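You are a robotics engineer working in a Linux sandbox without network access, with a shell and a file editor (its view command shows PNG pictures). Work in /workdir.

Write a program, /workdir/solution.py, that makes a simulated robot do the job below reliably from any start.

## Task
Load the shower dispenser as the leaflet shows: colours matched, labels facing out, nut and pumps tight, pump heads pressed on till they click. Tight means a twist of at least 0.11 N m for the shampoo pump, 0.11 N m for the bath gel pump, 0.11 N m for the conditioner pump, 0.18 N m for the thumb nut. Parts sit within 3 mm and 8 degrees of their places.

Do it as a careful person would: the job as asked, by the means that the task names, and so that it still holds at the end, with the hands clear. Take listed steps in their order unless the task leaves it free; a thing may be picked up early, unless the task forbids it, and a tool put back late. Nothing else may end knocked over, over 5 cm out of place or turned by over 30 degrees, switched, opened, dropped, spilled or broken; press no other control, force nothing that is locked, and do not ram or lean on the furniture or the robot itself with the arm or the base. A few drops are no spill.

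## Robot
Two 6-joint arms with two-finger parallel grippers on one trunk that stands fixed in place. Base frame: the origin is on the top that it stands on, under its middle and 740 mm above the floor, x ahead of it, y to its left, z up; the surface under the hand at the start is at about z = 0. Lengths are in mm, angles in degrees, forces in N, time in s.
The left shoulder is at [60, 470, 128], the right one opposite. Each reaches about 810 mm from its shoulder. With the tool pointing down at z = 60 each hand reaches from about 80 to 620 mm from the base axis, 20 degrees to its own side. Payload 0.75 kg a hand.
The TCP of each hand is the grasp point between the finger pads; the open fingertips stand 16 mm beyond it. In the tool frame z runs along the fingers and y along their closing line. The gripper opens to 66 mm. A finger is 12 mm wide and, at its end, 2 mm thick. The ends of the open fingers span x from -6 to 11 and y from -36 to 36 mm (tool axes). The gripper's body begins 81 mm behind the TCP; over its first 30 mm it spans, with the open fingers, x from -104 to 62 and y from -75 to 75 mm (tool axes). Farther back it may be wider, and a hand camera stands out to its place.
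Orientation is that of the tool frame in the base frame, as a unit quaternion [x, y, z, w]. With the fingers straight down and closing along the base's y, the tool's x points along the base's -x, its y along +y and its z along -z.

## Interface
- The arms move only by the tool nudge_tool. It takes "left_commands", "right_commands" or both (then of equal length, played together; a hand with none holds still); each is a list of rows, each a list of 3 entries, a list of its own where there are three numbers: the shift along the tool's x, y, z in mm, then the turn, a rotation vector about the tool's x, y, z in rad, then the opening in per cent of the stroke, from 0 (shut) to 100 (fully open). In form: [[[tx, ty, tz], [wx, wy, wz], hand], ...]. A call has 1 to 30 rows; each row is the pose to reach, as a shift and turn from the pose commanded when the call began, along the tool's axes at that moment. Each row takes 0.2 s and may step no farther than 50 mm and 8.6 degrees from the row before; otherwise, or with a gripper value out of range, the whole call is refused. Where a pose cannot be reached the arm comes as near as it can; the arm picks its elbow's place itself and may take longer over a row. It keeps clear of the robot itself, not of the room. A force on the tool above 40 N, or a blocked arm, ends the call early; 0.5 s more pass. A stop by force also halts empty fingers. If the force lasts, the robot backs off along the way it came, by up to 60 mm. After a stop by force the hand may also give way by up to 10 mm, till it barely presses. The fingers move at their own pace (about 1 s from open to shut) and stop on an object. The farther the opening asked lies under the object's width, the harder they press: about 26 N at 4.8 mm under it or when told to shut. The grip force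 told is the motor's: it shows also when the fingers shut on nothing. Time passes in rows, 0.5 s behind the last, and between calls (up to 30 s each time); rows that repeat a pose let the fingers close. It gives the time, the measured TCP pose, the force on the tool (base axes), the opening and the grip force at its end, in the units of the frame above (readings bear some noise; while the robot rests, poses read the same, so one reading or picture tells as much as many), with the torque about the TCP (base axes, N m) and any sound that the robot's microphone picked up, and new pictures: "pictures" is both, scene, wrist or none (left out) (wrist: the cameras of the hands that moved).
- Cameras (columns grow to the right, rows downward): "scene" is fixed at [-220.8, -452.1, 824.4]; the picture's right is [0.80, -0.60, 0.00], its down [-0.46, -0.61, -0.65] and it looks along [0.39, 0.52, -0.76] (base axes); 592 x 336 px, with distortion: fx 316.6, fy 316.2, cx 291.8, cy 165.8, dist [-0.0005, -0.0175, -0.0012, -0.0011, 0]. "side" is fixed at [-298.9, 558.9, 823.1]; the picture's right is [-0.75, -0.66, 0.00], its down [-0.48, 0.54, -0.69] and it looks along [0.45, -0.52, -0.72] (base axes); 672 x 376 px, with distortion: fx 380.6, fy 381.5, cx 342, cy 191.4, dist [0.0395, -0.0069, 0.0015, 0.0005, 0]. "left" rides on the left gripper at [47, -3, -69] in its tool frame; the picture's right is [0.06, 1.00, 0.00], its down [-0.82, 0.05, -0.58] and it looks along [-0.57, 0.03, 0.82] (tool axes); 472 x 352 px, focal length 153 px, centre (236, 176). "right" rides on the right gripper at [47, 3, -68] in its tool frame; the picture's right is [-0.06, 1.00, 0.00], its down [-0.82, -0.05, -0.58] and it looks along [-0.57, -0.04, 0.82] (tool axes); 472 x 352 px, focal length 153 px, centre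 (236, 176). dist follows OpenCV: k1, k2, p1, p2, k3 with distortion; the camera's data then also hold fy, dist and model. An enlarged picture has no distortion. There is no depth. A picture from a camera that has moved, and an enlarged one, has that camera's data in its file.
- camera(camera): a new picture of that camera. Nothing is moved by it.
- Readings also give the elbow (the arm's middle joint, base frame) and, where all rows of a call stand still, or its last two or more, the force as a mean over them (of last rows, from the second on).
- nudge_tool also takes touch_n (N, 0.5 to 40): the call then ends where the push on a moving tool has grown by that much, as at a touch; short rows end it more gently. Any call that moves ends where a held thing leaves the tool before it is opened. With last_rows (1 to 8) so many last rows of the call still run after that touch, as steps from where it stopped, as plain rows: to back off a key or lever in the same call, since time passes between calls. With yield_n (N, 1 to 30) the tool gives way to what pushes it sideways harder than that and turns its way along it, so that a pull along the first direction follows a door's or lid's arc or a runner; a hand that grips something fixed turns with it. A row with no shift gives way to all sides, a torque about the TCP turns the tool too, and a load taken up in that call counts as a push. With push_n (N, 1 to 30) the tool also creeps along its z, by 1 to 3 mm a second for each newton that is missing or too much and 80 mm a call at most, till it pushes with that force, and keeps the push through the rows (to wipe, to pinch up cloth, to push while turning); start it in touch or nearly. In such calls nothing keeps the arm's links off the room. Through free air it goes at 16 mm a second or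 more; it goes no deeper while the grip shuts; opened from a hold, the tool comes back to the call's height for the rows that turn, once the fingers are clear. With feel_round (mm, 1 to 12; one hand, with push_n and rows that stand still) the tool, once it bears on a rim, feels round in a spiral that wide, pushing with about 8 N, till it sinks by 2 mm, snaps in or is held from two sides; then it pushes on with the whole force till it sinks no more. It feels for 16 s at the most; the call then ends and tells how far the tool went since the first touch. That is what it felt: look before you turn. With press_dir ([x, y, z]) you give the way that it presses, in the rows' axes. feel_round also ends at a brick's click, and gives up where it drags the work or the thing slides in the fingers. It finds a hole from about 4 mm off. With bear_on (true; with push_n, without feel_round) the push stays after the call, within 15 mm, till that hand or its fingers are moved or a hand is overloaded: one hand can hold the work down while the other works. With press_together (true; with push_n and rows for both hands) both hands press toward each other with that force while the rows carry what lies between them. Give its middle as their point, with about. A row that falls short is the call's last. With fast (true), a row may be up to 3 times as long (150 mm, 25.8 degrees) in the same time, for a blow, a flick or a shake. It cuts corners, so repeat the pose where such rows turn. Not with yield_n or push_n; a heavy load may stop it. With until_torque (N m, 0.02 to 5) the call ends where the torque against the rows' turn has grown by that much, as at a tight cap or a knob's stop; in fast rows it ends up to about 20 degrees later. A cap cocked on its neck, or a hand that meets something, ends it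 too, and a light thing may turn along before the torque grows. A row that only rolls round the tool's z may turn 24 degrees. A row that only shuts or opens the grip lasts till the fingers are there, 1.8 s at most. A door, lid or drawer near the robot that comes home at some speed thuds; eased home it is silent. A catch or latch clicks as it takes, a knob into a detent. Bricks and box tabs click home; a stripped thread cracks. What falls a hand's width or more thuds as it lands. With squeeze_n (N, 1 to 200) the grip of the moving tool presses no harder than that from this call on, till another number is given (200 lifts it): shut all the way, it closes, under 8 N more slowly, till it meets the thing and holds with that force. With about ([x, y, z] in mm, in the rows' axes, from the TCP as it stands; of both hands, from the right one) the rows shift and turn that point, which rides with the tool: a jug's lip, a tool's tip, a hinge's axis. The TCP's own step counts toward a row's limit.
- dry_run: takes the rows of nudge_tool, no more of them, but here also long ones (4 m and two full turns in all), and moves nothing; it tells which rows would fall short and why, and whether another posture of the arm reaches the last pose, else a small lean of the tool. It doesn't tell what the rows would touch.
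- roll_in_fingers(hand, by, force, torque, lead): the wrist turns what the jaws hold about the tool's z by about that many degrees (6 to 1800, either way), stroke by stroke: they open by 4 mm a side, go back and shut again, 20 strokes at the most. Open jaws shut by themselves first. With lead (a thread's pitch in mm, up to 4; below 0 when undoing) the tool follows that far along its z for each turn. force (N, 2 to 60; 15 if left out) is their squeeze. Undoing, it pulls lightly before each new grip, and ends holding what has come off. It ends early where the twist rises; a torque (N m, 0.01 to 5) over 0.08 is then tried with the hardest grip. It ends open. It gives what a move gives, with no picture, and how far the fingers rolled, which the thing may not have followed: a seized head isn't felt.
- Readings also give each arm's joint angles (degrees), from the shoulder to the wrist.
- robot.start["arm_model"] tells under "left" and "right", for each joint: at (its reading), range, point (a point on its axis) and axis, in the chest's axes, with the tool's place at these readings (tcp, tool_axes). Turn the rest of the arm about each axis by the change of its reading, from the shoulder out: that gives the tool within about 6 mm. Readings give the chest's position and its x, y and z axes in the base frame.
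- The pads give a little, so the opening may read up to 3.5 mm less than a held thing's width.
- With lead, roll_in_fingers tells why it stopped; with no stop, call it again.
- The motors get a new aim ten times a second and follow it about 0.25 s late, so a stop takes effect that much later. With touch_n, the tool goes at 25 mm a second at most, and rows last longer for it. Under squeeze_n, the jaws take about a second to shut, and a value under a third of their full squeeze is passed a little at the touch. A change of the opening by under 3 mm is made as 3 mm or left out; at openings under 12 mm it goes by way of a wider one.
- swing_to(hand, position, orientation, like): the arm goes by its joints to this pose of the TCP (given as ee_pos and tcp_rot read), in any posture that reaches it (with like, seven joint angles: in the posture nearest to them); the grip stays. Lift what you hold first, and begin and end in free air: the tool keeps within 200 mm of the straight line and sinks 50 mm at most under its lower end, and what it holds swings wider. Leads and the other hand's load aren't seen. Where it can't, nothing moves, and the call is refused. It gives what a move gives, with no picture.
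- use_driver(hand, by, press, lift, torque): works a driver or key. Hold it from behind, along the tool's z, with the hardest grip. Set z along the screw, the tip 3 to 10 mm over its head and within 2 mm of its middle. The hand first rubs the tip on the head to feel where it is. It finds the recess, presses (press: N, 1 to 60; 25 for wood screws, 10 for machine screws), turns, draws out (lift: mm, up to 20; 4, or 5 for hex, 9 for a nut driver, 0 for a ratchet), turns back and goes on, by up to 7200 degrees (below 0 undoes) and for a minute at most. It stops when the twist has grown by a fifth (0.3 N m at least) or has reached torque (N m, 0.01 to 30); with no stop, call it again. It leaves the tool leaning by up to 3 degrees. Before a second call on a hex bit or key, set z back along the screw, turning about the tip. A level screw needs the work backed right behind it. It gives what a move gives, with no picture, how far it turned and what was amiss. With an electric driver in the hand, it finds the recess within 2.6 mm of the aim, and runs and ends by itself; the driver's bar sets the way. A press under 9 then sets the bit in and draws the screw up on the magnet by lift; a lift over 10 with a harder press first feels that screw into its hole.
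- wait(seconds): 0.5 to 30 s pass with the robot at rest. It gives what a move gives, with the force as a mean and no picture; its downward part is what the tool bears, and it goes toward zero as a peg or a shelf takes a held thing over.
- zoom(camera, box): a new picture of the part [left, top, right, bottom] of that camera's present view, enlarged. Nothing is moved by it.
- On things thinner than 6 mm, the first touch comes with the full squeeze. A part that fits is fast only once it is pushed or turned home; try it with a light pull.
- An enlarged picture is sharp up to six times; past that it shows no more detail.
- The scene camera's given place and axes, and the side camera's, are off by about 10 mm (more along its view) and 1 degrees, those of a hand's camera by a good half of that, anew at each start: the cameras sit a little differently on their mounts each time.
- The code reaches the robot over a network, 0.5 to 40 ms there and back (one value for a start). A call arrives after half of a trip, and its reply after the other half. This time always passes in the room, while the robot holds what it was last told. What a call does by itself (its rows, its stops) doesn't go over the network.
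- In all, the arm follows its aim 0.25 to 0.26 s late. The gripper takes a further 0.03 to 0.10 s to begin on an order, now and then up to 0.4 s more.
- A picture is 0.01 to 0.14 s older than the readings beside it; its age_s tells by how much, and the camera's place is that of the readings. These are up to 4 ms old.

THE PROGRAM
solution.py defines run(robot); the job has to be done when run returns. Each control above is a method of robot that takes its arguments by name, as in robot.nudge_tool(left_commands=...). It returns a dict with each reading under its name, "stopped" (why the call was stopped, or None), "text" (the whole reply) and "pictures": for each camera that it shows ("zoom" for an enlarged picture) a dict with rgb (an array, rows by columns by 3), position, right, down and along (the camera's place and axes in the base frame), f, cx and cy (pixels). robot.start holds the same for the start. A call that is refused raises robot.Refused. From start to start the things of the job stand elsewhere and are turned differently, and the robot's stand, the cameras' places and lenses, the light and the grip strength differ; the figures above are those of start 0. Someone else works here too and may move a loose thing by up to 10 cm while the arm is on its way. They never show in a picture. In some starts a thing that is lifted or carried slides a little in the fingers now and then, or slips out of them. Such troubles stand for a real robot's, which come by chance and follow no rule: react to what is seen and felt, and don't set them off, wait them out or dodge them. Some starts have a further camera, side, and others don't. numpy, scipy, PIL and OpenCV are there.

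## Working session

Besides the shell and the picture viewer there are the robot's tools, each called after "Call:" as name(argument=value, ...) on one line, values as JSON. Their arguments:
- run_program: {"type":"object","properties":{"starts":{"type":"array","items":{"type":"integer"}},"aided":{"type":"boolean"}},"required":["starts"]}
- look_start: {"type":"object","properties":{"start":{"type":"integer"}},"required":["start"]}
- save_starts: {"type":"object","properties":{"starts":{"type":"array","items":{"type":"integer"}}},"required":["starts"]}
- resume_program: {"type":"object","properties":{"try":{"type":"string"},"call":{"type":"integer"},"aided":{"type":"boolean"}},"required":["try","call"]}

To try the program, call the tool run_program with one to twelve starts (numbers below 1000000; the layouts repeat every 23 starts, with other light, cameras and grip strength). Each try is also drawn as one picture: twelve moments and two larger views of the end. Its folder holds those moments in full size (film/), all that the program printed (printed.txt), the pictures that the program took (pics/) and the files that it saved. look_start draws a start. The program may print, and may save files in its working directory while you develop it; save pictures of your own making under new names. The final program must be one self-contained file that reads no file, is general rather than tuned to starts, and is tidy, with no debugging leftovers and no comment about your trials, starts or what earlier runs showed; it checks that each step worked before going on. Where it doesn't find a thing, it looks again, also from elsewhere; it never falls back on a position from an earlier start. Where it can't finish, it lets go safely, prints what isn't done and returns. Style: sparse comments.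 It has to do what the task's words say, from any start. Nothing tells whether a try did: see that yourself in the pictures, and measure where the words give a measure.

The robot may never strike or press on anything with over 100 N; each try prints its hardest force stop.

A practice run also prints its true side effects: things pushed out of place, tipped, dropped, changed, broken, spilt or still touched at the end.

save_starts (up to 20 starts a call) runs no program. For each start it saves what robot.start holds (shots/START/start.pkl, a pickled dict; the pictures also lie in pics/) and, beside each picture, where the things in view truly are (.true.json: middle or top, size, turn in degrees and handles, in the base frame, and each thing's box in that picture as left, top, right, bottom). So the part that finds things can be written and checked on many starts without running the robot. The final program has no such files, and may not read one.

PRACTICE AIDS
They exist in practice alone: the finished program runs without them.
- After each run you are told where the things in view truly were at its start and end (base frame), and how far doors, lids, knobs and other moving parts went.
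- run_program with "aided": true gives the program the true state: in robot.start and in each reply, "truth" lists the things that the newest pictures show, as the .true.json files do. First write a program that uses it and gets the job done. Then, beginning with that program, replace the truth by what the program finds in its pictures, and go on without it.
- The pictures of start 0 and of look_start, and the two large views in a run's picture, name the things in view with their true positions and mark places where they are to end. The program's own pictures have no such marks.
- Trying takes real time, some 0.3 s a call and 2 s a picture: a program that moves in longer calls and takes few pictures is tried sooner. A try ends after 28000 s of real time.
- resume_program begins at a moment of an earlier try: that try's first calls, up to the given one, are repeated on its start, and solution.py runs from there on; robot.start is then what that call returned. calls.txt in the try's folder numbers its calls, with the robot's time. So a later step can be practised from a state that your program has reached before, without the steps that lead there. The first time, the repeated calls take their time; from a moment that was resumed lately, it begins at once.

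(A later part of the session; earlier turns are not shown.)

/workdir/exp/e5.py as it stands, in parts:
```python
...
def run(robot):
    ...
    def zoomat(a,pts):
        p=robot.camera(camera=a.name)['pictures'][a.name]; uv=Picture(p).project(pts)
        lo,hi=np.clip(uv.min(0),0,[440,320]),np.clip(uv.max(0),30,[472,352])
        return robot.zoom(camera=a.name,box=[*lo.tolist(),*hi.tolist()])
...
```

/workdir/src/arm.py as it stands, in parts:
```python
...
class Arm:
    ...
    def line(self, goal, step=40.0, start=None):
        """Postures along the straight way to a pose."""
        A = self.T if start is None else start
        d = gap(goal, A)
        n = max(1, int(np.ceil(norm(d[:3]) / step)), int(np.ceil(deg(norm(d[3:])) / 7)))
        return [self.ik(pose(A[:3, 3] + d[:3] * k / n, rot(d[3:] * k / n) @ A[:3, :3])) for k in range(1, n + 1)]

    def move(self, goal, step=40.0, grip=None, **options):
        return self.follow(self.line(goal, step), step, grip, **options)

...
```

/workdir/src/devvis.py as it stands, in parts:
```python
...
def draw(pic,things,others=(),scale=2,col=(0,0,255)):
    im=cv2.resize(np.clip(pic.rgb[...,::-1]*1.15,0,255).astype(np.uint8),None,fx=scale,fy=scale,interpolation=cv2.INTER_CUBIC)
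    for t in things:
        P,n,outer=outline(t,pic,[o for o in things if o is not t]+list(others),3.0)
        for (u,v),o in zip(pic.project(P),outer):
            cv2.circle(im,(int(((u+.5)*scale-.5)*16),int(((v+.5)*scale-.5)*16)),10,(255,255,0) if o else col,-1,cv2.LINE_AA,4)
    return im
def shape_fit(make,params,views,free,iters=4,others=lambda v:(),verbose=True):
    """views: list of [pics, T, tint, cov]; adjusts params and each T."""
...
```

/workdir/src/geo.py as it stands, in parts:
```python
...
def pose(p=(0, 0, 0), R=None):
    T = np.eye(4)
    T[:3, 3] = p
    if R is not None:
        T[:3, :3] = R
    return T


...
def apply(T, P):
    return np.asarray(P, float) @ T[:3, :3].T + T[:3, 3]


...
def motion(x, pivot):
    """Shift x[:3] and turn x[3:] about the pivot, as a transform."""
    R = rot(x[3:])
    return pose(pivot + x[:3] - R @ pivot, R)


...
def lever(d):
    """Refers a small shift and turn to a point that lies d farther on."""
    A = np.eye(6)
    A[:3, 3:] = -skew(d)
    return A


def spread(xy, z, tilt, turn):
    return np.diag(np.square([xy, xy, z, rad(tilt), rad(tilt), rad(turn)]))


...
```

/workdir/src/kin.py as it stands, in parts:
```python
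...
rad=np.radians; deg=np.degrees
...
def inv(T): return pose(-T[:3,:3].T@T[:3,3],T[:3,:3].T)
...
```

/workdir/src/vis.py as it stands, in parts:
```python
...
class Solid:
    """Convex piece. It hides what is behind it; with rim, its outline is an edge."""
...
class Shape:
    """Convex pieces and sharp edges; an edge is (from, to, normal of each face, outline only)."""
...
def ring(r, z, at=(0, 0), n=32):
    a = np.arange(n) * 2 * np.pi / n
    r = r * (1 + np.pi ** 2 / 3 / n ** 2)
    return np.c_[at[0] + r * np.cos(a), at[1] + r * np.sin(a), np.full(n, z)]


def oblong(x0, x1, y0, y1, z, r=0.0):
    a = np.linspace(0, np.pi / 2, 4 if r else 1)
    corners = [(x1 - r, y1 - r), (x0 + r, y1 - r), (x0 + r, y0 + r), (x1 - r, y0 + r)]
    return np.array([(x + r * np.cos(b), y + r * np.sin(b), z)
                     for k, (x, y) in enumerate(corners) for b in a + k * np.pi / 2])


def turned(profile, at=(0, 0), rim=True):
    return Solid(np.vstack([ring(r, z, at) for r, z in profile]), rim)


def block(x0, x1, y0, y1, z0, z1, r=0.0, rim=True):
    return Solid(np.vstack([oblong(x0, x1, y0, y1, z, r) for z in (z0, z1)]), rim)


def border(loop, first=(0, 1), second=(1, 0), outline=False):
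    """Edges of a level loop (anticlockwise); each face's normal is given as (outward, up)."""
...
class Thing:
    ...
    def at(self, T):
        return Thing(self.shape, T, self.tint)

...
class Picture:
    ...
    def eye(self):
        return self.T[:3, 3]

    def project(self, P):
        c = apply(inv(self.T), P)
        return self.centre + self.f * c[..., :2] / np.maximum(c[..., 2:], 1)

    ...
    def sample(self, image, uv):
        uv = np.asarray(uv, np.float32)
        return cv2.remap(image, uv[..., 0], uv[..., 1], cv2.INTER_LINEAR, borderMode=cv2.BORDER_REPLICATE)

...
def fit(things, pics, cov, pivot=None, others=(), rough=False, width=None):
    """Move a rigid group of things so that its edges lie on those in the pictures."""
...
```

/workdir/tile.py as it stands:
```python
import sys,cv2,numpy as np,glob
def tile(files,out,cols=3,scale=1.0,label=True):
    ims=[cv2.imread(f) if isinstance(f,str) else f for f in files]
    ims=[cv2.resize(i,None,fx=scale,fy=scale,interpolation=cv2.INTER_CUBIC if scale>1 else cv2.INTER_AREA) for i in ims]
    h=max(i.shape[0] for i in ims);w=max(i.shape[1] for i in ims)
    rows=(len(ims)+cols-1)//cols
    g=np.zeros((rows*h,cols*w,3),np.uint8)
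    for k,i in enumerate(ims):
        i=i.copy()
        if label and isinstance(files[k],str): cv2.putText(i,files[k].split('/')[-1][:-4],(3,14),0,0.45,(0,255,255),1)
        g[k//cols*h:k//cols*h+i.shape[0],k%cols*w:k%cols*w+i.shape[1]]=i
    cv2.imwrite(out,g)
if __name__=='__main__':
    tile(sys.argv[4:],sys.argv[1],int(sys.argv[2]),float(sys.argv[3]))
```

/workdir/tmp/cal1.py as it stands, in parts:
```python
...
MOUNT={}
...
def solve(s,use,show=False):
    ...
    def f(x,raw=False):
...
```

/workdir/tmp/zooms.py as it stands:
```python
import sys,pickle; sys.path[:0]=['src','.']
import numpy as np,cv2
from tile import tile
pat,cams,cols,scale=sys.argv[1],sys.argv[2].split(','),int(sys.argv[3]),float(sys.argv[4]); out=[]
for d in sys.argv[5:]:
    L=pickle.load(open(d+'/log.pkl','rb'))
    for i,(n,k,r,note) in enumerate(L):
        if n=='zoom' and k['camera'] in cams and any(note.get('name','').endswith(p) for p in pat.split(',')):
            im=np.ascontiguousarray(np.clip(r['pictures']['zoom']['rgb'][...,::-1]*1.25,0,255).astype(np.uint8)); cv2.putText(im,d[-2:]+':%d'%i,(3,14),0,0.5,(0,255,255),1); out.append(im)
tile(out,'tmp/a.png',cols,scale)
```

```bash
cd /workdir; python3 - <<'E'
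import sys,pickle; sys.path[:0]=['src','.']
import numpy as np
L=pickle.load(open('runs/010_start0/log.pkl','rb'))
for i in(-1,-2,-8,-9):
    n,k,r,note=L[i]; t=r['text']; print(k,'\n',t[t.index('right_ee'):][:900],'\n')
E
python3 tmp/zooms.py "hand" left,scene,side 6 0.5 runs/010_start0; cp tmp/a.png tmp/b.png; python3 tmp/zooms.py "pump" right 5 0.65 runs/010_start0
```

```text
{'right_commands': [[[0.033, -0.005, 2.031], [1.2e-05, 8.1e-05, 0.0], 0.0], [[0.033, -0.005, 2.031], [1.2e-05, 8.1e-05, 0.0], 0.0], [[0.033, -0.005, 2.031], [1.2e-05, 8.1e-05, 0.0], 0.0]]} 
 right_ee_pos: [201.4, -449.7, 16.1]
right_tcp_rot: [0.002, 1.0, 0.002, 0.004]
right_ft_force: [-0.3, -0.7, 5.0]
right_torque: [0.01, 0.09, 0.01]
right_opening: 0.0
right_gripper_force: 0.0
right_joint angles: [7.9, -25.2, 0.0, 159.4, 0.2, 45.4, 7.9]
right_elbow: [-13.1, -480.1, 425.0]
right hand out of reach, approached as far as the arm can: row 1 (row 1: the arm would meet the robot's body; short by 3.0 mm and 0.0 degrees)
right joints allow a turn about the tool's z of: [20.0, -10.0]
chest position: [-0.0, 0.0, 128.0]
chest axes: [[1.0, 0.0, 0.0], [0.0, 1.0, -0.0001], [0.0, 0.0001, 1.0]]
stops so far: 1, the hardest at 40 N 

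{'right_commands': [[[0.032, -0.005, 2.031], [1.1e-05, 8e-05, 0.0], 0.0], [[0.032, -0.005, 2.031], [1.1e-05, 8e-05, 0.0], 0.0], [[0.032, -0.005, 2.031], [1.1e-05, 8e-05, 0.0], 0.0]]} 
 right_ee_pos: [201.4, -449.7, 16.1]
right_tcp_rot: [0.002, 1.0, 0.002, 0.004]
right_ft_force: [-0.3, -1.1, 6.1]
right_mean force: [-0.08, -1.29, 5.16]
right_torque: [0.0, 0.11, -0.02]
right_opening: 0.0
right_gripper_force: 0.5
right_joint angles: [7.9, -25.2, 0.0, 159.4, 0.2, 45.4, 7.9]
right_elbow: [-13.1, -480.1, 425.0]
right joints allow a turn about the tool's z of: [20.0, -10.0]
chest position: [-0.0, 0.0, 128.0]
chest axes: [[1.0, 0.0, 0.0], [0.0, 1.0, -0.0001], [0.0, 0.0001, 1.0]]
stops so far: 1, the hardest at 40 N 

{'right_commands': [[[0.026, -0.004, 2.03], [1e-05, 7.1e-05, 0.0], 0.0], [[0.026, -0.004, 2.03], [1e-05, 7.1e-05, 0.0], 0.0], [[0.026, -0.004, 2.03], [1e-05, 7.1e-05, 0.0], 0.0]]} 
 right_ee_pos: [201.7, -449.9, 16.4]
right_tcp_rot: [0.002, 1.0, 0.002, 0.004]
right_ft_force: [0.3, -0.4, 4.9]
right_mean force: [0.93, -0.76, 4.79]
right_torque: [-0.02, 0.22, 0.05]
right_opening: 0.0
right_gripper_force: 0.1
right_joint angles: [7.9, -25.3, 0.0, 159.3, 0.2, 45.4, 7.9]
right_elbow: [-13.1, -480.1, 425.0]
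right joints allow a turn about the tool's z of: [20.0, -10.0]
chest position: [-0.0, 0.0, 128.0]
chest axes: [[1.0, 0.0, 0.0], [0.0, 1.0, 0.0], [0.0, 0.0, 1.0]]
stops so far: 1, the hardest at 40 N 

{'right_commands': [[[0.025, -0.004, 2.03], [1e-05, 7e-05, 0.0], 0.0], [[0.025, -0.004, 2.03], [1e-05, 7e-05, 0.0], 0.0], [[0.025, -0.004, 2.03], [1e-05, 7e-05, 0.0], 0.0]]} 
 right_ee_pos: [201.9, -449.9, 16.5]
right_tcp_rot: [0.002, 1.0, 0.002, 0.004]
right_ft_force: [0.4, -1.2, 5.3]
right_mean force: [1.29, -0.51, 5.0]
right_torque: [-0.05, 0.26, 0.03]
right_opening: 0.0
right_gripper_force: 0.0
right_joint angles: [7.9, -25.3, 0.0, 159.3, 0.2, 45.4, 7.9]
right_elbow: [-13.1, -480.1, 425.0]
right joints allow a turn about the tool's z of: [20.0, -10.0]
chest position: [-0.0, 0.0, 128.0]
chest axes: [[1.0, 0.0, 0.0], [0.0, 1.0, 0.0], [0.0, 0.0, 1.0]]
stops so far: 1, the hardest at 40 N 
```

View /workdir/tmp/b.png

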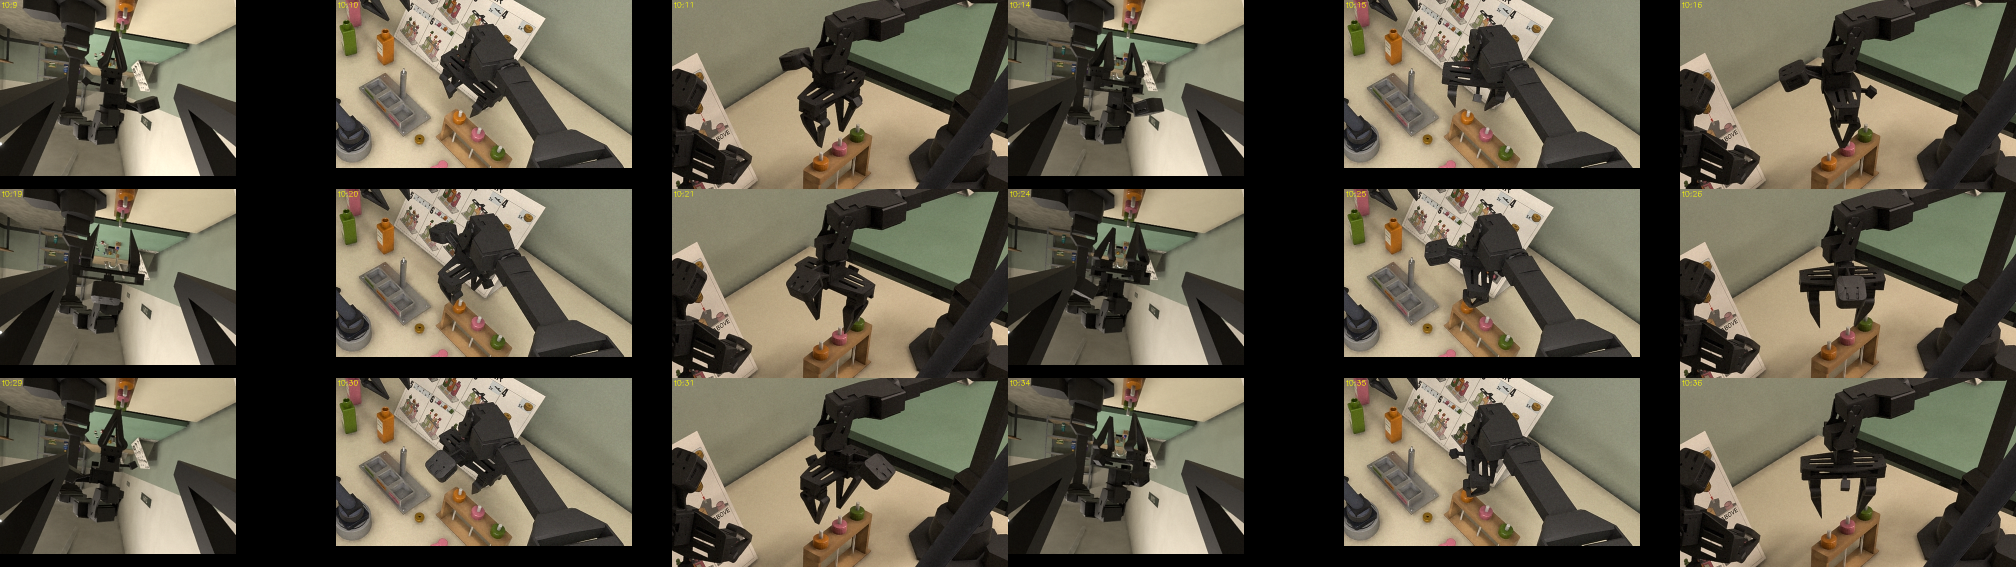

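View /workdir/tmp/a.png

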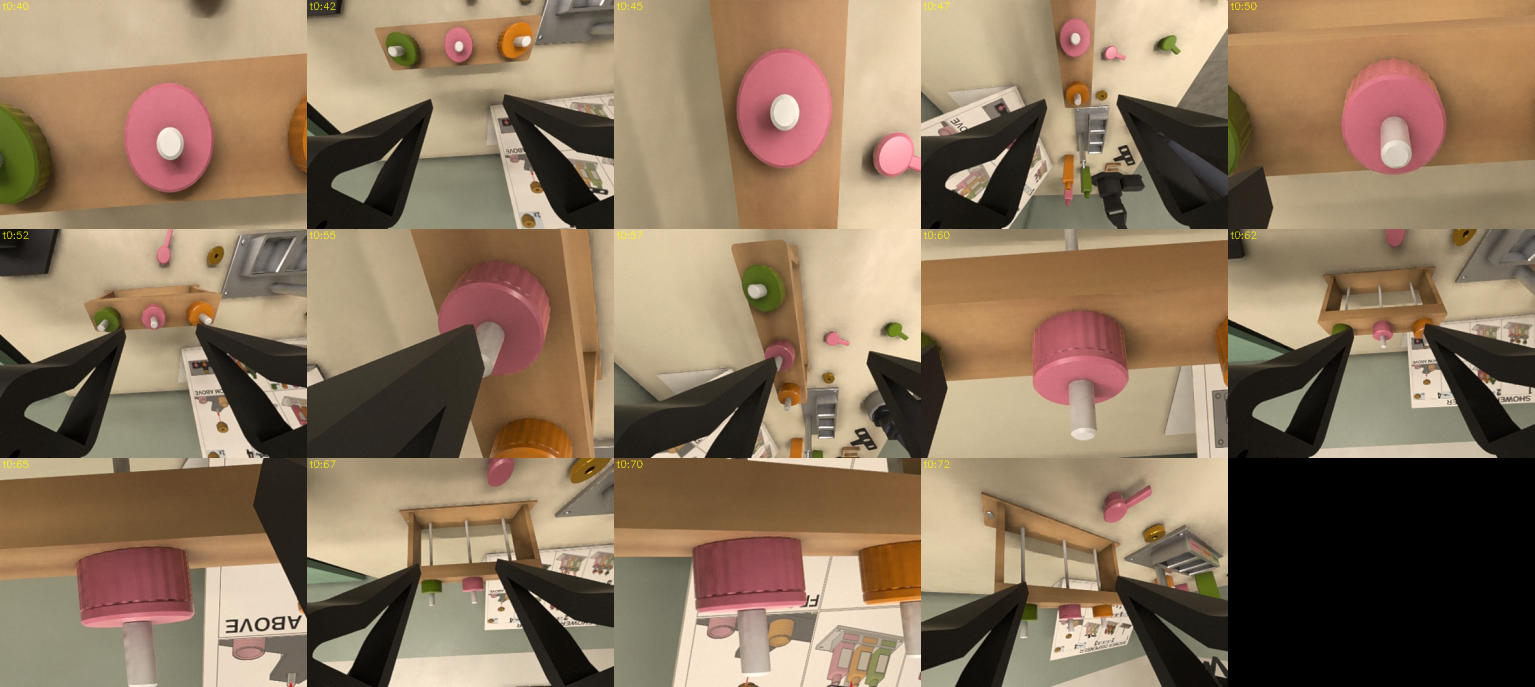

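```bash
cd /workdir; cat > tmp/hand1.py <<'E'
import sys,pickle; sys.path[:0]=['src','.']
from devvis import *
from tile import tile
L=pickle.load(open('runs/010_start0/log.pkl','rb')); out=[]
for i,axis in((9,0),(19,1)):
    n,k,r,note=L[i]; pic=Picture(r['pictures']['zoom']); T=note['T']
    # rectify onto the tool's xz or yz plane
    s=4.0; a=np.arange(-120,120,1/s); z=np.arange(-215,30,1/s); A,Z=np.meshgrid(a,z)
    P=np.stack([A*(axis==0),A*(axis==1),Z],-1); uv=pic.project(apply(T,P))
    im=np.ascontiguousarray((255*(pic.sample(pic.rgb,uv)[...,::-1]/255.)**0.5).astype(np.uint8))
    for x in range(-120,120,20): cv2.line(im,(int((x+120)*s),0),(int((x+120)*s),im.shape[0]),(0,255,255),1); cv2.putText(im,str(x),(int((x+120)*s)+2,12),0,.4,(0,0,255),1)
    for x in range(-200,30,20): cv2.line(im,(0,int((x+215)*s)),(im.shape[1],int((x+215)*s)),(0,255,255),1); cv2.putText(im,str(x),(2,int((x+215)*s)-2),0,.4,(0,0,255),1)
    out.append(im); print(apply(inv(T),pic.eye))
tile(out,'tmp/a.png',2,0.85)
E
python3 tmp/hand1.py
```

```text
[  3.33244473 341.08580008 -92.22097186]
[-342.51742768   -1.35190199  -89.09928279]
```

View /workdir/tmp/a.png

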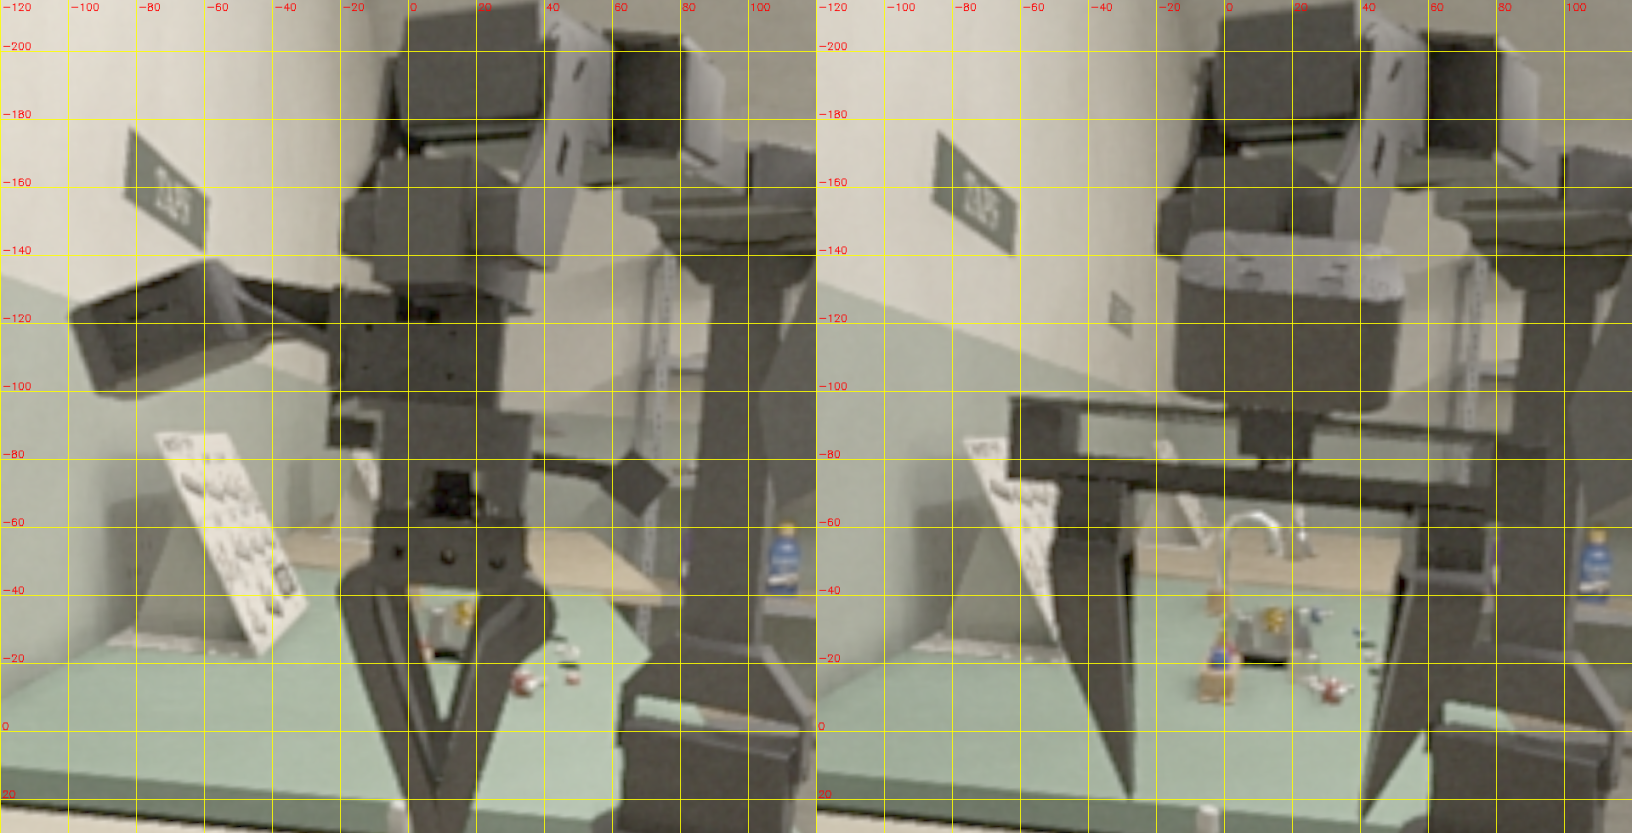

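```bash
cd /workdir; cat > tmp/fing1.py <<'E'
import sys,pickle; sys.path[:0]=['src','.','tmp']
from devvis import *
from tile import tile
import kin
from scipy.optimize import least_squares
np.set_printoptions(suppress=True,linewidth=200,precision=2)
from cal1 import MOUNT,res
def fingers(d,w):
    E=[];S=[]
    for s in(1,-1):
        y=w/2+d['g0']; z=-14
        a=[np.array([x,s*(y+t),16.]) for x,t in((d['x1'],0),(d['x1'],d['tt']),(d['x0'],d['tt']),(d['x0'],0))]
        b=[np.array([x,s*(y+t),z]) for x,t in((d['bx1'],d['g1']),(d['ox1'],d['bt']),(d['ox0'],d['bt']),(d['bx0'],d['g1']))]
        S.append(Solid(np.array(a+b),False))
        E+=[(a[1],b[1],[1,0,.3],[0,s,.3],True),(a[0],a[1],[1,0,.3],[0,0,1],True),(a[0],a[3],[0,-s,0],[0,0,1],True),(a[3],b[3],[0,-s,0],[-1,0,.3],True),(a[0],b[0],[0,-s,0],[1,0,.3],True)]
    return Shape(S,E)
F0=dict(g0=0,tt=1.5,x1=6,x0=-6,bx1=16,bx0=-16,ox1=16,ox0=-16,g1=1.2,bt=13)
def data():
    D={}
    for s in(0,1,9):
        L=pickle.load(open(f'runs/008_start{s}/log.pkl','rb'))
        for i,(n,k,r,note) in enumerate(L):
            if n=='zoom' and k['box'][0]==156:
                h=k['camera']; w=L[i-2][2][h+'_opening']
                if w>10:
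                    pics=[Picture(r['pictures']['zoom']),Picture(L[i-1][2]['pictures'][h])]
                    for p in pics: p.T=MOUNT[h]
                    D.setdefault((s,h),[]).append((w,pics))
    return D
if __name__=='__main__':
    D=data(); out=[]
    for key,V in D.items():
        for w,pics in V[:3]:
            t=Thing(fingers(F0,w),np.eye(4),'black'); f=fit([t],pics[:1],spread(3,5,.5,.5),pivot=[0,0,10.],rough=True)
            print(key,w,f.share,f.x[:3],deg(f.x[3:]))
            if key[0]==0: out.append(draw(pics[0],[t.at(f.move)],scale=1.1))
    tile(out,'tmp/a.png',3)
E
python3 tmp/fing1.py
```

```text
[[0.0602, -0.8164, -0.5744, 46.5386], [0.9982, 0.0489, 0.035, -2.6985], [-0.0005, -0.5754, 0.8179, -68.3364], [0.0, 0.0, 0.0, 1.0]]
[[-0.0592, -0.8166, -0.5741, 46.6692], [0.9982, -0.0486, -0.0339, 3.3229], [-0.0002, -0.5751, 0.8181, -68.774], [0.0, 0.0, 0.0, 1.0]]
(0, 'left') 65.9 0.6083916083916084 [ 4.64  0.53 -6.6 ] [-0.68 -2.95 -0.02]
(0, 'left') 46.1 0.4327485380116959 [ 5.76  0.5  -9.48] [-0.02  3.39  0.43]
(0, 'left') 30.1 0.5306122448979592 [0.58 2.38 6.1 ] [ 2.04  0.43 -1.24]
(0, 'right') 65.9 0.6259541984732825 [ 4.91  7.   -2.53] [-0.53 -2.03 -0.37]
(0, 'right') 46.1 0.4294478527607362 [ 2.16  8.31 -5.41] [ 2.31  0.64 -0.01]
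(0, 'right') 30.1 0.40236686390532544 [ 2.26  7.96 -5.64] [ 2.23  0.27 -0.59]
(1, 'left') 65.9 0.5352112676056338 [  6.85   1.86 -11.13] [ 1.29 -0.03 -0.85]
(1, 'left') 46.1 0.3878787878787879 [  6.15   2.32 -13.75] [ 1.15 -0.66  0.45]
(1, 'left') 30.1 0.5459459459459459 [  5.98   0.74 -10.33] [-3.32  3.12  1.6 ]
(1, 'right') 65.9 0.463768115942029 [-3.02  0.2  -4.5 ] [ 0.14 -1.37 -0.25]
(1, 'right') 46.1 0.475 [-2.35  0.08 -5.04] [ 0.34  4.08 -0.44]
(1, 'right') 30.1 0.5647058823529412 [-1.07  0.29 -7.22] [ 0.6   4.54 -0.38]
(9, 'left') 66.0 0.5714285714285714 [ 0.89  2.5  -0.08] [-0.25 -1.91 -0.16]
(9, 'left') 46.0 0.4444444444444444 [ 1.85  2.94 -1.69] [-1.7  -0.23  0.76]
(9, 'left') 30.0 0.4885057471264368 [ 3.55  2.91 -5.08] [-2.67  2.82  0.85]
(9, 'right') 66.0 0.696551724137931 [11.44 -0.45 -8.98] [ 0.3  -2.67  0.21]
(9, 'right') 46.0 0.39644970414201186 [ 9.82  0.45 -4.56] [ 1.9  -0.36 -0.21]
(9, 'right') 30.0 0.2582781456953642 [ 4.66 -4.28  6.13] [-1.69 -0.56  0.51]
```

View /workdir/tmp/a.png

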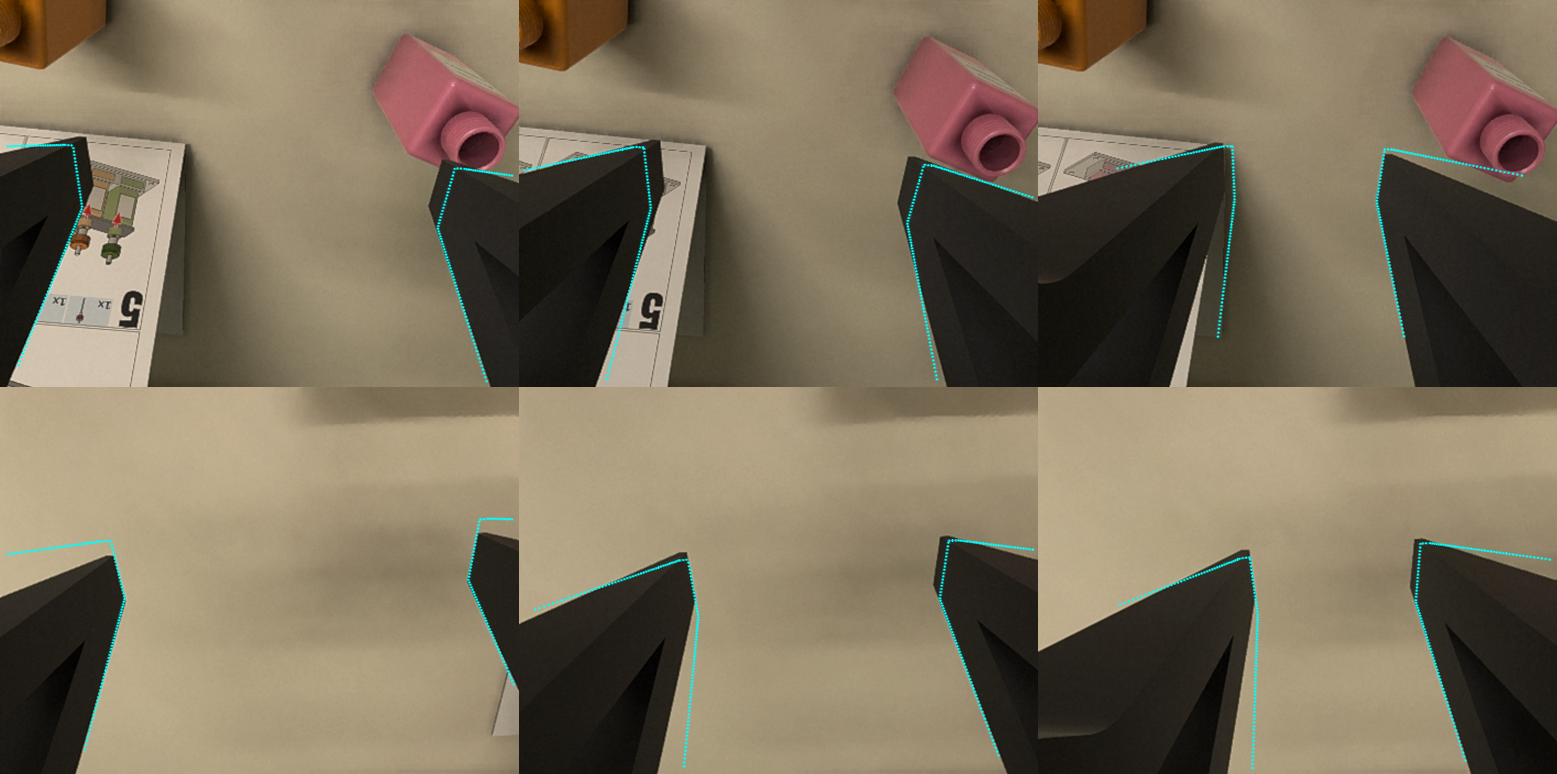

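```bash
cd /workdir; cat > tmp/fing2.py <<'E'
import sys,pickle; sys.path[:0]=['src','.','tmp']
from devvis import *
from fing1 import data,MOUNT
from scipy.optimize import least_squares
from scipy.spatial import cKDTree
from tile import tile
np.set_printoptions(suppress=True,linewidth=200,precision=2)
D=data(); key=(0,'right'); V=D[key]
for w,pics in V:
    p=pics[0]; g=cv2.resize(p.rgb.mean(2),None,fx=4,fy=4,interpolation=cv2.INTER_CUBIC); m=np.uint8(g<(np.median(g[:600])+np.percentile(g,5))/2)
    for c in cv2.findContours(m,cv2.RETR_EXTERNAL,cv2.CHAIN_APPROX_NONE)[0]:
        if cv2.contourArea(c)>20000:
            a=(cv2.approxPolyDP(c,2.5,True)[:,0]+.5)/4-.5; print(w,a.round(1).tolist())
    print(p.f,p.centre)
E
python3 tmp/fing2.py
```

```text
[[0.0602, -0.8164, -0.5744, 46.5386], [0.9982, 0.0489, 0.035, -2.6985], [-0.0005, -0.5754, 0.8179, -68.3364], [0.0, 0.0, 0.0, 1.0]]
[[-0.0592, -0.8166, -0.5741, 46.6692], [0.9982, -0.0486, -0.0339, 3.3229], [-0.0002, -0.5751, 0.8181, -68.774], [0.0, 0.0, 0.0, 1.0]]
65.9 [[102.9, 153.1], [95.9, 153.1], [-0.4, 191.1], [-0.4, 351.4], [68.1, 351.4], [113.4, 195.4]]
65.9 [[438.6, 131.9], [433.6, 133.1], [424.4, 177.4], [461.4, 254.6], [454.9, 283.1], [449.6, 300.4], [446.9, 314.9], [461.4, 258.1], [463.9, 259.1], [471.4, 275.1], [471.4, 138.9], [443.1, 132.1]]
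447.5 [235.5 222.4]
46.1 [[151.6, 149.9], [143.4, 150.9], [-0.4, 215.1], [-0.4, 351.4], [125.1, 351.4], [159.9, 192.4]]
46.1 [[383.6, 135.4], [381.9, 137.4], [375.9, 179.1], [443.1, 351.4], [471.4, 351.4], [471.4, 156.6], [390.9, 134.9]]
447.5 [235.5 222.4]
30.1 [[190.9, 147.9], [184.1, 147.9], [-0.4, 240.1], [-0.4, 351.4], [171.6, 351.4], [197.1, 190.1], [191.9, 150.1]]
30.1 [[341.9, 137.9], [337.9, 182.4], [363.9, 260.1], [392.9, 351.1], [471.4, 351.4], [471.4, 174.6], [468.1, 174.6], [351.6, 137.9]]
447.5 [235.5 222.4]
17.0 [[223.9, 146.4], [217.1, 145.9], [-0.4, 267.1], [-0.4, 351.4], [209.6, 351.4], [227.1, 192.1]]
17.0 [[309.1, 139.9], [306.9, 184.4], [322.9, 240.4], [352.6, 351.4], [471.4, 351.4], [471.4, 193.9], [452.4, 187.9], [445.9, 184.9], [369.9, 158.6], [366.9, 156.9], [356.1, 153.9], [316.1, 139.4]]
447.5 [235.5 222.4]
```

```bash
cd /workdir; cat > tmp/fing3.py <<'E'
import sys,pickle; sys.path[:0]=['src','.','tmp']
from devvis import *
from fing1 import MOUNT
from scipy.optimize import least_squares
np.set_printoptions(suppress=True,linewidth=200,precision=2)
O={(-1,65.9):[(102.9,153.1),(95.9,153.1),(113.4,195.4),(-.4,191.1),(68.1,351.4)],(-1,46.1):[(151.6,149.9),(143.4,150.9),(159.9,192.4),(-.4,215.1),(125.1,351.4)],(-1,30.1):[(190.9,147.9),(184.1,147.9),(197.1,190.1),(-.4,240.1),(171.6,351.4)],(-1,17):[(223.9,146.4),(217.1,145.9),(227.1,192.1),(-.4,267.1),(209.6,351.4)],
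(1,65.9):[(433.6,133.1),(441,132),(424.4,177.4),(471.4,138.9),(471.4,275.1)],(1,46.1):[(383,135.6),(390.9,134.9),(375.9,179.1),(471.4,156.6),(443.1,351.4)],(1,30.1):[(341.9,137.9),(350,137.5),(337.9,182.4),(471.4,174.6),(392.9,351.1)],(1,17):[(309.1,139.9),(316.1,139.4),(306.9,184.4),(471.4,193.9),(352.6,351.4)]}
def f(x):
    C=MOUNT['right']@motion(x[:6],np.zeros(3)); g0,tt,hw,ox,ot,ix,it=x[6:]; r=[]
    pr=lambda P:(lambda c:np.array([235.5,222.4])+447.5*c[:2]/c[2])(apply(inv(C),P))
    for (s,w),o in O.items():
        y=w/2+g0; A,B,Cc=pr([hw,s*y,16]),pr([hw,s*(y+tt),16]),pr([-hw,s*y,16]); o=np.array(o)
        r+=[*(A-o[0]),*(B-o[1]),*(Cc-o[2])]
        for a,b,p in((B,pr([ox,s*(y+ot),-14]),o[3]),(Cc,pr([ix,s*(y+it),-14]),o[4])):
            d=(b-a)/norm(b-a); r.append(d[0]*(p-a)[1]-d[1]*(p-a)[0])
    return np.r_[r,x[3:6]/rad(.5)]
s=least_squares(f,[0]*6+[0,1.5,6,10,13,-16,1]); print(s.x[:3],deg(s.x[3:6]),s.x[6:],s.fun.std()); print((MOUNT['right']@motion(s.x[:6],np.zeros(3)))[:3,3])
import cal1
for st in(0,1,9): cal1.solve(st,['off','cam','sag'],True)
E
python3 tmp/fing3.py
```

```text
[[0.0602, -0.8164, -0.5744, 46.5386], [0.9982, 0.0489, 0.035, -2.6985], [-0.0005, -0.5754, 0.8179, -68.3364], [0.0, 0.0, 0.0, 1.0]]
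[[-0.0592, -0.8166, -0.5741, 46.6692], [0.9982, -0.0486, -0.0339, 3.3229], [-0.0002, -0.5751, 0.8181, -68.774], [0.0, 0.0, 0.0, 1.0]]
[-6.47  1.07  4.33] [-0.06 -0.34  0.33] [ -0.07   1.49   5.06  11.23  14.63 -15.96   3.07] 0.6014396995891563
[ 43.69  -3.33 -65.84]
0 ['off', 'cam', 'sag'] L [0.36 0.41 0.67 0.09 0.2  0.05] R [0.42 0.78 1.07 0.16 0.17 0.14] [163.39  50.34] 0.22
    left off [-0.43 -0.25  1.38  0.83 -1.16  3.93]
    left cam [-0.15  0.8   1.65  0.51 -0.28 -0.57]
    left sag [-0.   -0.05 -0.21  0.28  0.16  0.  ]
    right off [ 0.09 -0.24  0.7   0.44 -1.39 -0.29]
    right cam [-6.85 -1.37  3.69  0.18  0.03  0.09]
    right sag [ 0.    0.01 -0.15  0.41  0.22  0.  ]
1 ['off', 'cam', 'sag'] L [0.32 0.4  0.64 0.13 0.22 0.07] R [0.39 0.79 1.08 0.09 0.15 0.12] [160.25 -50.75] -0.32
    left off [ 0.12  0.1  -0.1   0.22 -0.49 -2.44]
    left cam [-0.89 -4.58 12.43 -0.32 -0.47 -0.02]
    left sag [0.   0.02 0.06 0.06 0.31 0.  ]
    right off [-0.17  0.25  0.25 -0.68  0.92  2.39]
    right cam [-0.42 -4.19 -6.22  0.01  0.33  0.6 ]
    right sag [ 0.   -0.02 -0.05  0.43  0.25  0.  ]
9 ['off', 'cam', 'sag'] L [0.37 0.54 0.78 0.12 0.16 0.09] R [0.32 0.44 0.73 0.11 0.15 0.11] [159.51  -0.97] -0.21
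    left off [ 0.28  0.48  0.51 -0.35 -0.37 -0.96]
    left cam [-2.5   0.48 -6.39 -0.36 -0.12  0.12]
    left sag [-0.   -0.07 -0.11  0.03  0.18 -0.  ]
    right off [-0.14  0.06 -0.54 -0.28  0.52 -1.39]
    right cam [ 1.76  4.69  7.87 -0.02  0.04 -0.2 ]
    right sag [-0.   -0.03  0.24  0.44 -0.14  0.  ]
```

```bash
cd /workdir; cat > tmp/parts0.py <<'E'
import sys,pickle,json,glob; sys.path[:0]=['src','.','tmp']
from devvis import *
from tile import tile
np.set_printoptions(suppress=True,linewidth=200,precision=2)
def hole(r,z,at=(0,0),n=24): return border(ring(r,z,at,n),(0,1),(-1,0))
def bottle(d):
    h,r,e,s=d['h'],d['r'],d['e'],d['s']
    lv=[(0,1),(1,0),(s-e,0),(s-e*.5,e*.134),(s-e*.134,e*.5),(s,e)]
    body=Solid(np.vstack([oblong(-h+i,h-i,-h+i,h-i,z,max(r-i,.5)) for z,i in lv]))
    neck=turned([(d['n'],s),(d['n'],125.3),(d['n']-.5,126)])
    c=[np.array([-h-.05,y,z]) for y,z in((-d['lw'],d['l0']),(d['lw'],d['l0']),(d['lw'],d['l1']),(-d['lw'],d['l1']))]
    E=[(a,b,[-1,0,0],[-1,0,0],False) for a,b in zip(c,c[1:]+c[:1])]
    return Shape([body,neck],hole(d['i'],126)+E)
def yoke(d):
    t=5; L=88; w=d['w']; r=d['r']; a=np.linspace(0,np.pi/2,5)
    loop=oblong(-w,w,-L,L,t,r); tab=np.array([[w,-d['t0'],t],[d['tx'],-d['t1'],t],[d['tx'],d['t1'],t],[w,d['t0'],t]])
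    loop=np.vstack([loop,tab]); E=border(loop,outline=True)+border(loop-[0,0,t],(0,-1),(1,0),True)
    for at,r in[((0,y),d['hr']) for y in(-d['p'],0,d['p'])]+[((d['sx'],0),d['sr'])]:
        E+=border(ring(r,t,at,24),(0,1),(-1,0),True)
    return Shape([block(-w,w,-L,L,0,t,d['r'],False),Solid(np.vstack([tab,tab-[0,0,t]]),False)],E,True)
def nut(d):
    return Shape([turned([(d['r']-.4,d['z']),(d['r'],d['z']+.5),(d['r'],14.5),(d['r']-.4,15)]),turned([(d['hub'],0),(d['hub'],d['z'])])],hole(d['i'],15,n=16))
def pump(d):
    return Shape([turned([(d['r'],0),(d['r'],d['z']-d['c']),(d['r']-d['c'],d['z'])]),turned([(d['s'],d['z']),(d['s'],d['top']-.5),(d['s']-.5,d['top'])])])
def head(d):
    x=-d['len']; w=d['w']
    sp=Solid([[xx,y,z] for xx,ww,z0,z1 in((-10,d['w0'],d['z0'],d['z1']),(x,w,d['z2'],d['z3'])) for y,z in((-ww,z0+1),(-ww+1,z0),(ww-1,z0),(ww,z0+1),(ww,z1-1),(ww-1,z1),(-ww+1,z1),(-ww,z1-1))])
    return Shape([turned([(d['r'],d['z']),(d['r'],21-d['c']),(d['r']-d['c'],21)]),turned([(d['hub'],0),(d['hub'],d['z'])]),sp])
P=dict(bottle=dict(h=21,r=3,e=3,s=108,n=11.7,i=9.3,lw=17,l0=38,l1=90),yoke=dict(w=22,r=7,t0=18,t1=11,tx=62,hr=13,p=60,sx=52,sr=3.5),nut=dict(r=13.3,z=5,hub=8,i=3.2),pump=dict(r=15.3,z=16,c=1,s=3.6,top=34),head=dict(r=12.3,z=14,c=1.5,hub=10,len=33.5,w=3.7,w0=4,z0=13,z1=19.5,z2=12,z3=18))
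M=dict(bottle=bottle,yoke=yoke,nut=nut,pump=pump,head=head)
def tint(n): return 'green' if 'shampoo' in n else 'orange' if 'bath' in n else 'pink' if 'cond' in n else 'black' if 'yoke' in n else 'brass'
def truthpose(t):
    k=t['name'].split()[-1]; R=rz(rad(t['yaw']+90)); c=np.array(t['centre'],float)
    off=dict(bottle=[0,0,-63],yoke=[-20,0,-2.5],nut=[0,0,-7.5],pump=[0,0,35],head=[10.5,0,-10.5])[k]
    return pose(c+R@off,R)
def table_of(rgb):
    c=np.log(np.asarray(rgb,float)+4); a,b=c[...,0]-c[...,1],c[...,1]-c[...,2]; ok=(abs(a-.07)<.13)&(abs(b-.19)<.13)&(c.max(2)>4.3)
    return (np.median(a[ok]),np.median(b[ok]),np.exp(np.median(c.max(2)[ok]))) if ok.sum()>500 else (.07,.19,135)
if __name__=='__main__':
    kind=sys.argv[1]; views=[]
    for run in('009_start22','009_start4','009_start0','010_start0'):
        L=pickle.load(open(f'runs/{run}/log.pkl','rb')); tr={t['name']:t for t in L[0][2]['truth']}; last=None
        for i,(n,k,r,note) in enumerate(L):
            if n=='camera': last=r['pictures'][k['camera']]
            name=note.get('name',''); name='conditioner pump' if name=='pump' else name
            if n=='zoom' and name.endswith(kind) and k['camera'] in('left','right'):
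                pic=Picture(r['pictures']['zoom'],table_of(last['rgb'])); T=truthpose(tr[name]); piv=T[:3,3]+[0,0,90 if kind=='bottle' else 8]
                A=lever(piv-pic.eye); cov=A@spread(5,5,2,2.5)@A.T+spread(1,1,8 if kind=='yoke' else .1,.1)
                t=Thing(M[kind](P[kind]),T,tint(name)); f=fit([t],[pic],cov,piv,rough=True); f2=fit([t.at(f.move@T)],[pic],spread(3,3,2,2),width=3)
                print(run,i,'%.2f %d'%(f2.share,f2.count),f.x[:3],deg(f.x[3:]))
                if f2.count>40: views.append([[pic],f2.move@f.move@T,tint(name),spread(4,4,1.5,2),f2.share])
    good=[v for v in views if v[4]>float(sys.argv[2])]
    d=shape_fit(M[kind],P[kind],good,[k for k in P[kind] if k not in sys.argv[3:]],iters=7)
    print(d); tile([draw(v[0][0],[Thing(M[kind](d),v[1],v[2])],scale=1) for v in good[::1+(len(good)-1)//9]],'tmp/a.png',3)
E
python3 tmp/parts0.py bottle 0.5 h | tail -42
```

```text
009_start22 42 0.96 314 [-15.77 -20.55   3.2 ] [-4.71  5.15  4.73]
009_start22 45 0.24 318 [ 9.57 20.47  7.81] [5.68 0.23 5.07]
009_start22 48 0.60 326 [-20.09 -23.94  14.  ] [-4.27  3.87  4.47]
009_start22 51 0.82 220 [-19.4  -19.12  13.33] [-4.65  4.7   3.47]
009_start22 54 0.64 298 [-11.66 -32.7    0.3 ] [-4.3   3.79  4.43]
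009_start22 57 0.94 311 [-24.5  -12.87  -1.04] [-2.28  4.96  4.35]
009_start22 60 0.28 296 [11.44 -8.97 14.86] [-1.    0.8   3.93]
009_start22 63 0.94 353 [-31.03   7.87 -16.97] [-2.57  5.95  4.61]
009_start22 66 0.34 325 [-20.54 -11.78   3.15] [-2.58  5.38 -0.32]
009_start22 69 0.81 246 [-14.85  -8.95  -9.33] [-2.81  4.51  3.18]
009_start4 42 0.92 233 [  9.37 -15.17  -7.05] [ 0.46 -1.24 -0.75]
009_start4 45 0.66 280 [18.28 -3.89 -4.7 ] [ 0.67 -2.11  0.5 ]
009_start4 48 0.71 297 [17.27  3.19  3.02] [-0.37 -2.18 -2.47]
009_start4 51 0.72 266 [  0.65  12.52 -28.25] [ 3.56 -0.31  1.59]
009_start4 54 0.94 260 [ 18.57 -20.17   8.88] [-1.84 -2.45 -2.43]
009_start4 57 0.68 250 [ 6.55  8.61 -6.85] [-2.36 -2.4  -1.04]
009_start4 60 0.65 260 [  6.61  12.45 -13.75] [ 1.85 -5.29 -1.26]
009_start4 63 0.58 272 [  9.36 -20.28   6.49] [-2.21 -1.96 -1.08]
009_start4 66 0.56 226 [  5.11 -12.62  -3.61] [-2.01  3.22  1.3 ]
009_start4 69 0.76 222 [ 12.38  -7.95 -11.28] [ 0.3  -2.19  0.2 ]
009_start0 42 0.84 243 [ 1.93  7.81 -4.88] [ 0.7   0.39 -4.39]
009_start0 45 0.80 294 [11.67  3.87  1.39] [ 3.15 -0.33 -4.55]
009_start0 48 0.55 295 [ 1.97 -0.95 -4.53] [ 0.71 -1.76 -3.07]
009_start0 51 0.76 263 [-1.07  8.14 -7.14] [-0.4  -0.64 -4.53]
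009_start0 54 0.59 306 [-1.46 -4.13 -2.48] [-0.08 -2.12 -2.98]
009_start0 57 0.75 260 [ 7.59  4.19 -5.03] [-1.08 -1.8  -4.21]
009_start0 60 0.40 315 [ 9.94  8.83 -1.59] [ 1.59 -1.5  -2.01]
009_start0 63 0.58 346 [ 9.58  4.86 -2.46] [ 2.43  0.41 -3.61]
009_start0 66 0.41 294 [ 5.64  2.65 -7.3 ] [ 2.68 -1.12 -2.74]
009_start0 69 0.58 305 [ 8.51  7.97 -0.42] [ 3.37 -0.12 -4.45]
0 {'r': 3.71, 'e': 4.0, 's': 107.42, 'n': 11.66, 'i': 9.16, 'lw': 16.72, 'l0': 37.54, 'l1': 90.93}
1 {'r': 3.97, 'e': 5.0, 's': 106.51, 'n': 11.64, 'i': 9.07, 'lw': 16.48, 'l0': 38.19, 'l1': 91.74}
2 {'r': 4.18, 'e': 5.27, 's': 106.12, 'n': 11.63, 'i': 9.01, 'lw': 16.37, 'l0': 38.7, 'l1': 92.4}
3 {'r': 4.2, 'e': 5.15, 's': 105.97, 'n': 11.64, 'i': 9.0, 'lw': 16.37, 'l0': 38.75, 'l1': 92.43}
4 {'r': 4.2, 'e': 5.09, 's': 105.91, 'n': 11.65, 'i': 9.0, 'lw': 16.37, 'l0': 38.74, 'l1': 92.42}
5 {'r': 4.13, 'e': 5.42, 's': 106.15, 'n': 11.69, 'i': 8.88, 'lw': 16.27, 'l0': 38.7, 'l1': 92.34}
6 {'r': 4.11, 'e': 5.5, 's': 106.2, 'n': 11.7, 'i': 8.86, 'lw': 16.27, 'l0': 38.67, 'l1': 92.34}
sd {'r': 0.05, 'e': 0.1, 's': 0.05, 'n': 0.01, 'i': 0.01, 'lw': 0.05, 'l0': 0.12, 'l1': 0.1}
{'h': 21, 'r': 4.11, 'e': 5.5, 's': 106.2, 'n': 11.7, 'i': 8.86, 'lw': 16.27, 'l0': 38.67, 'l1': 92.34}
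```

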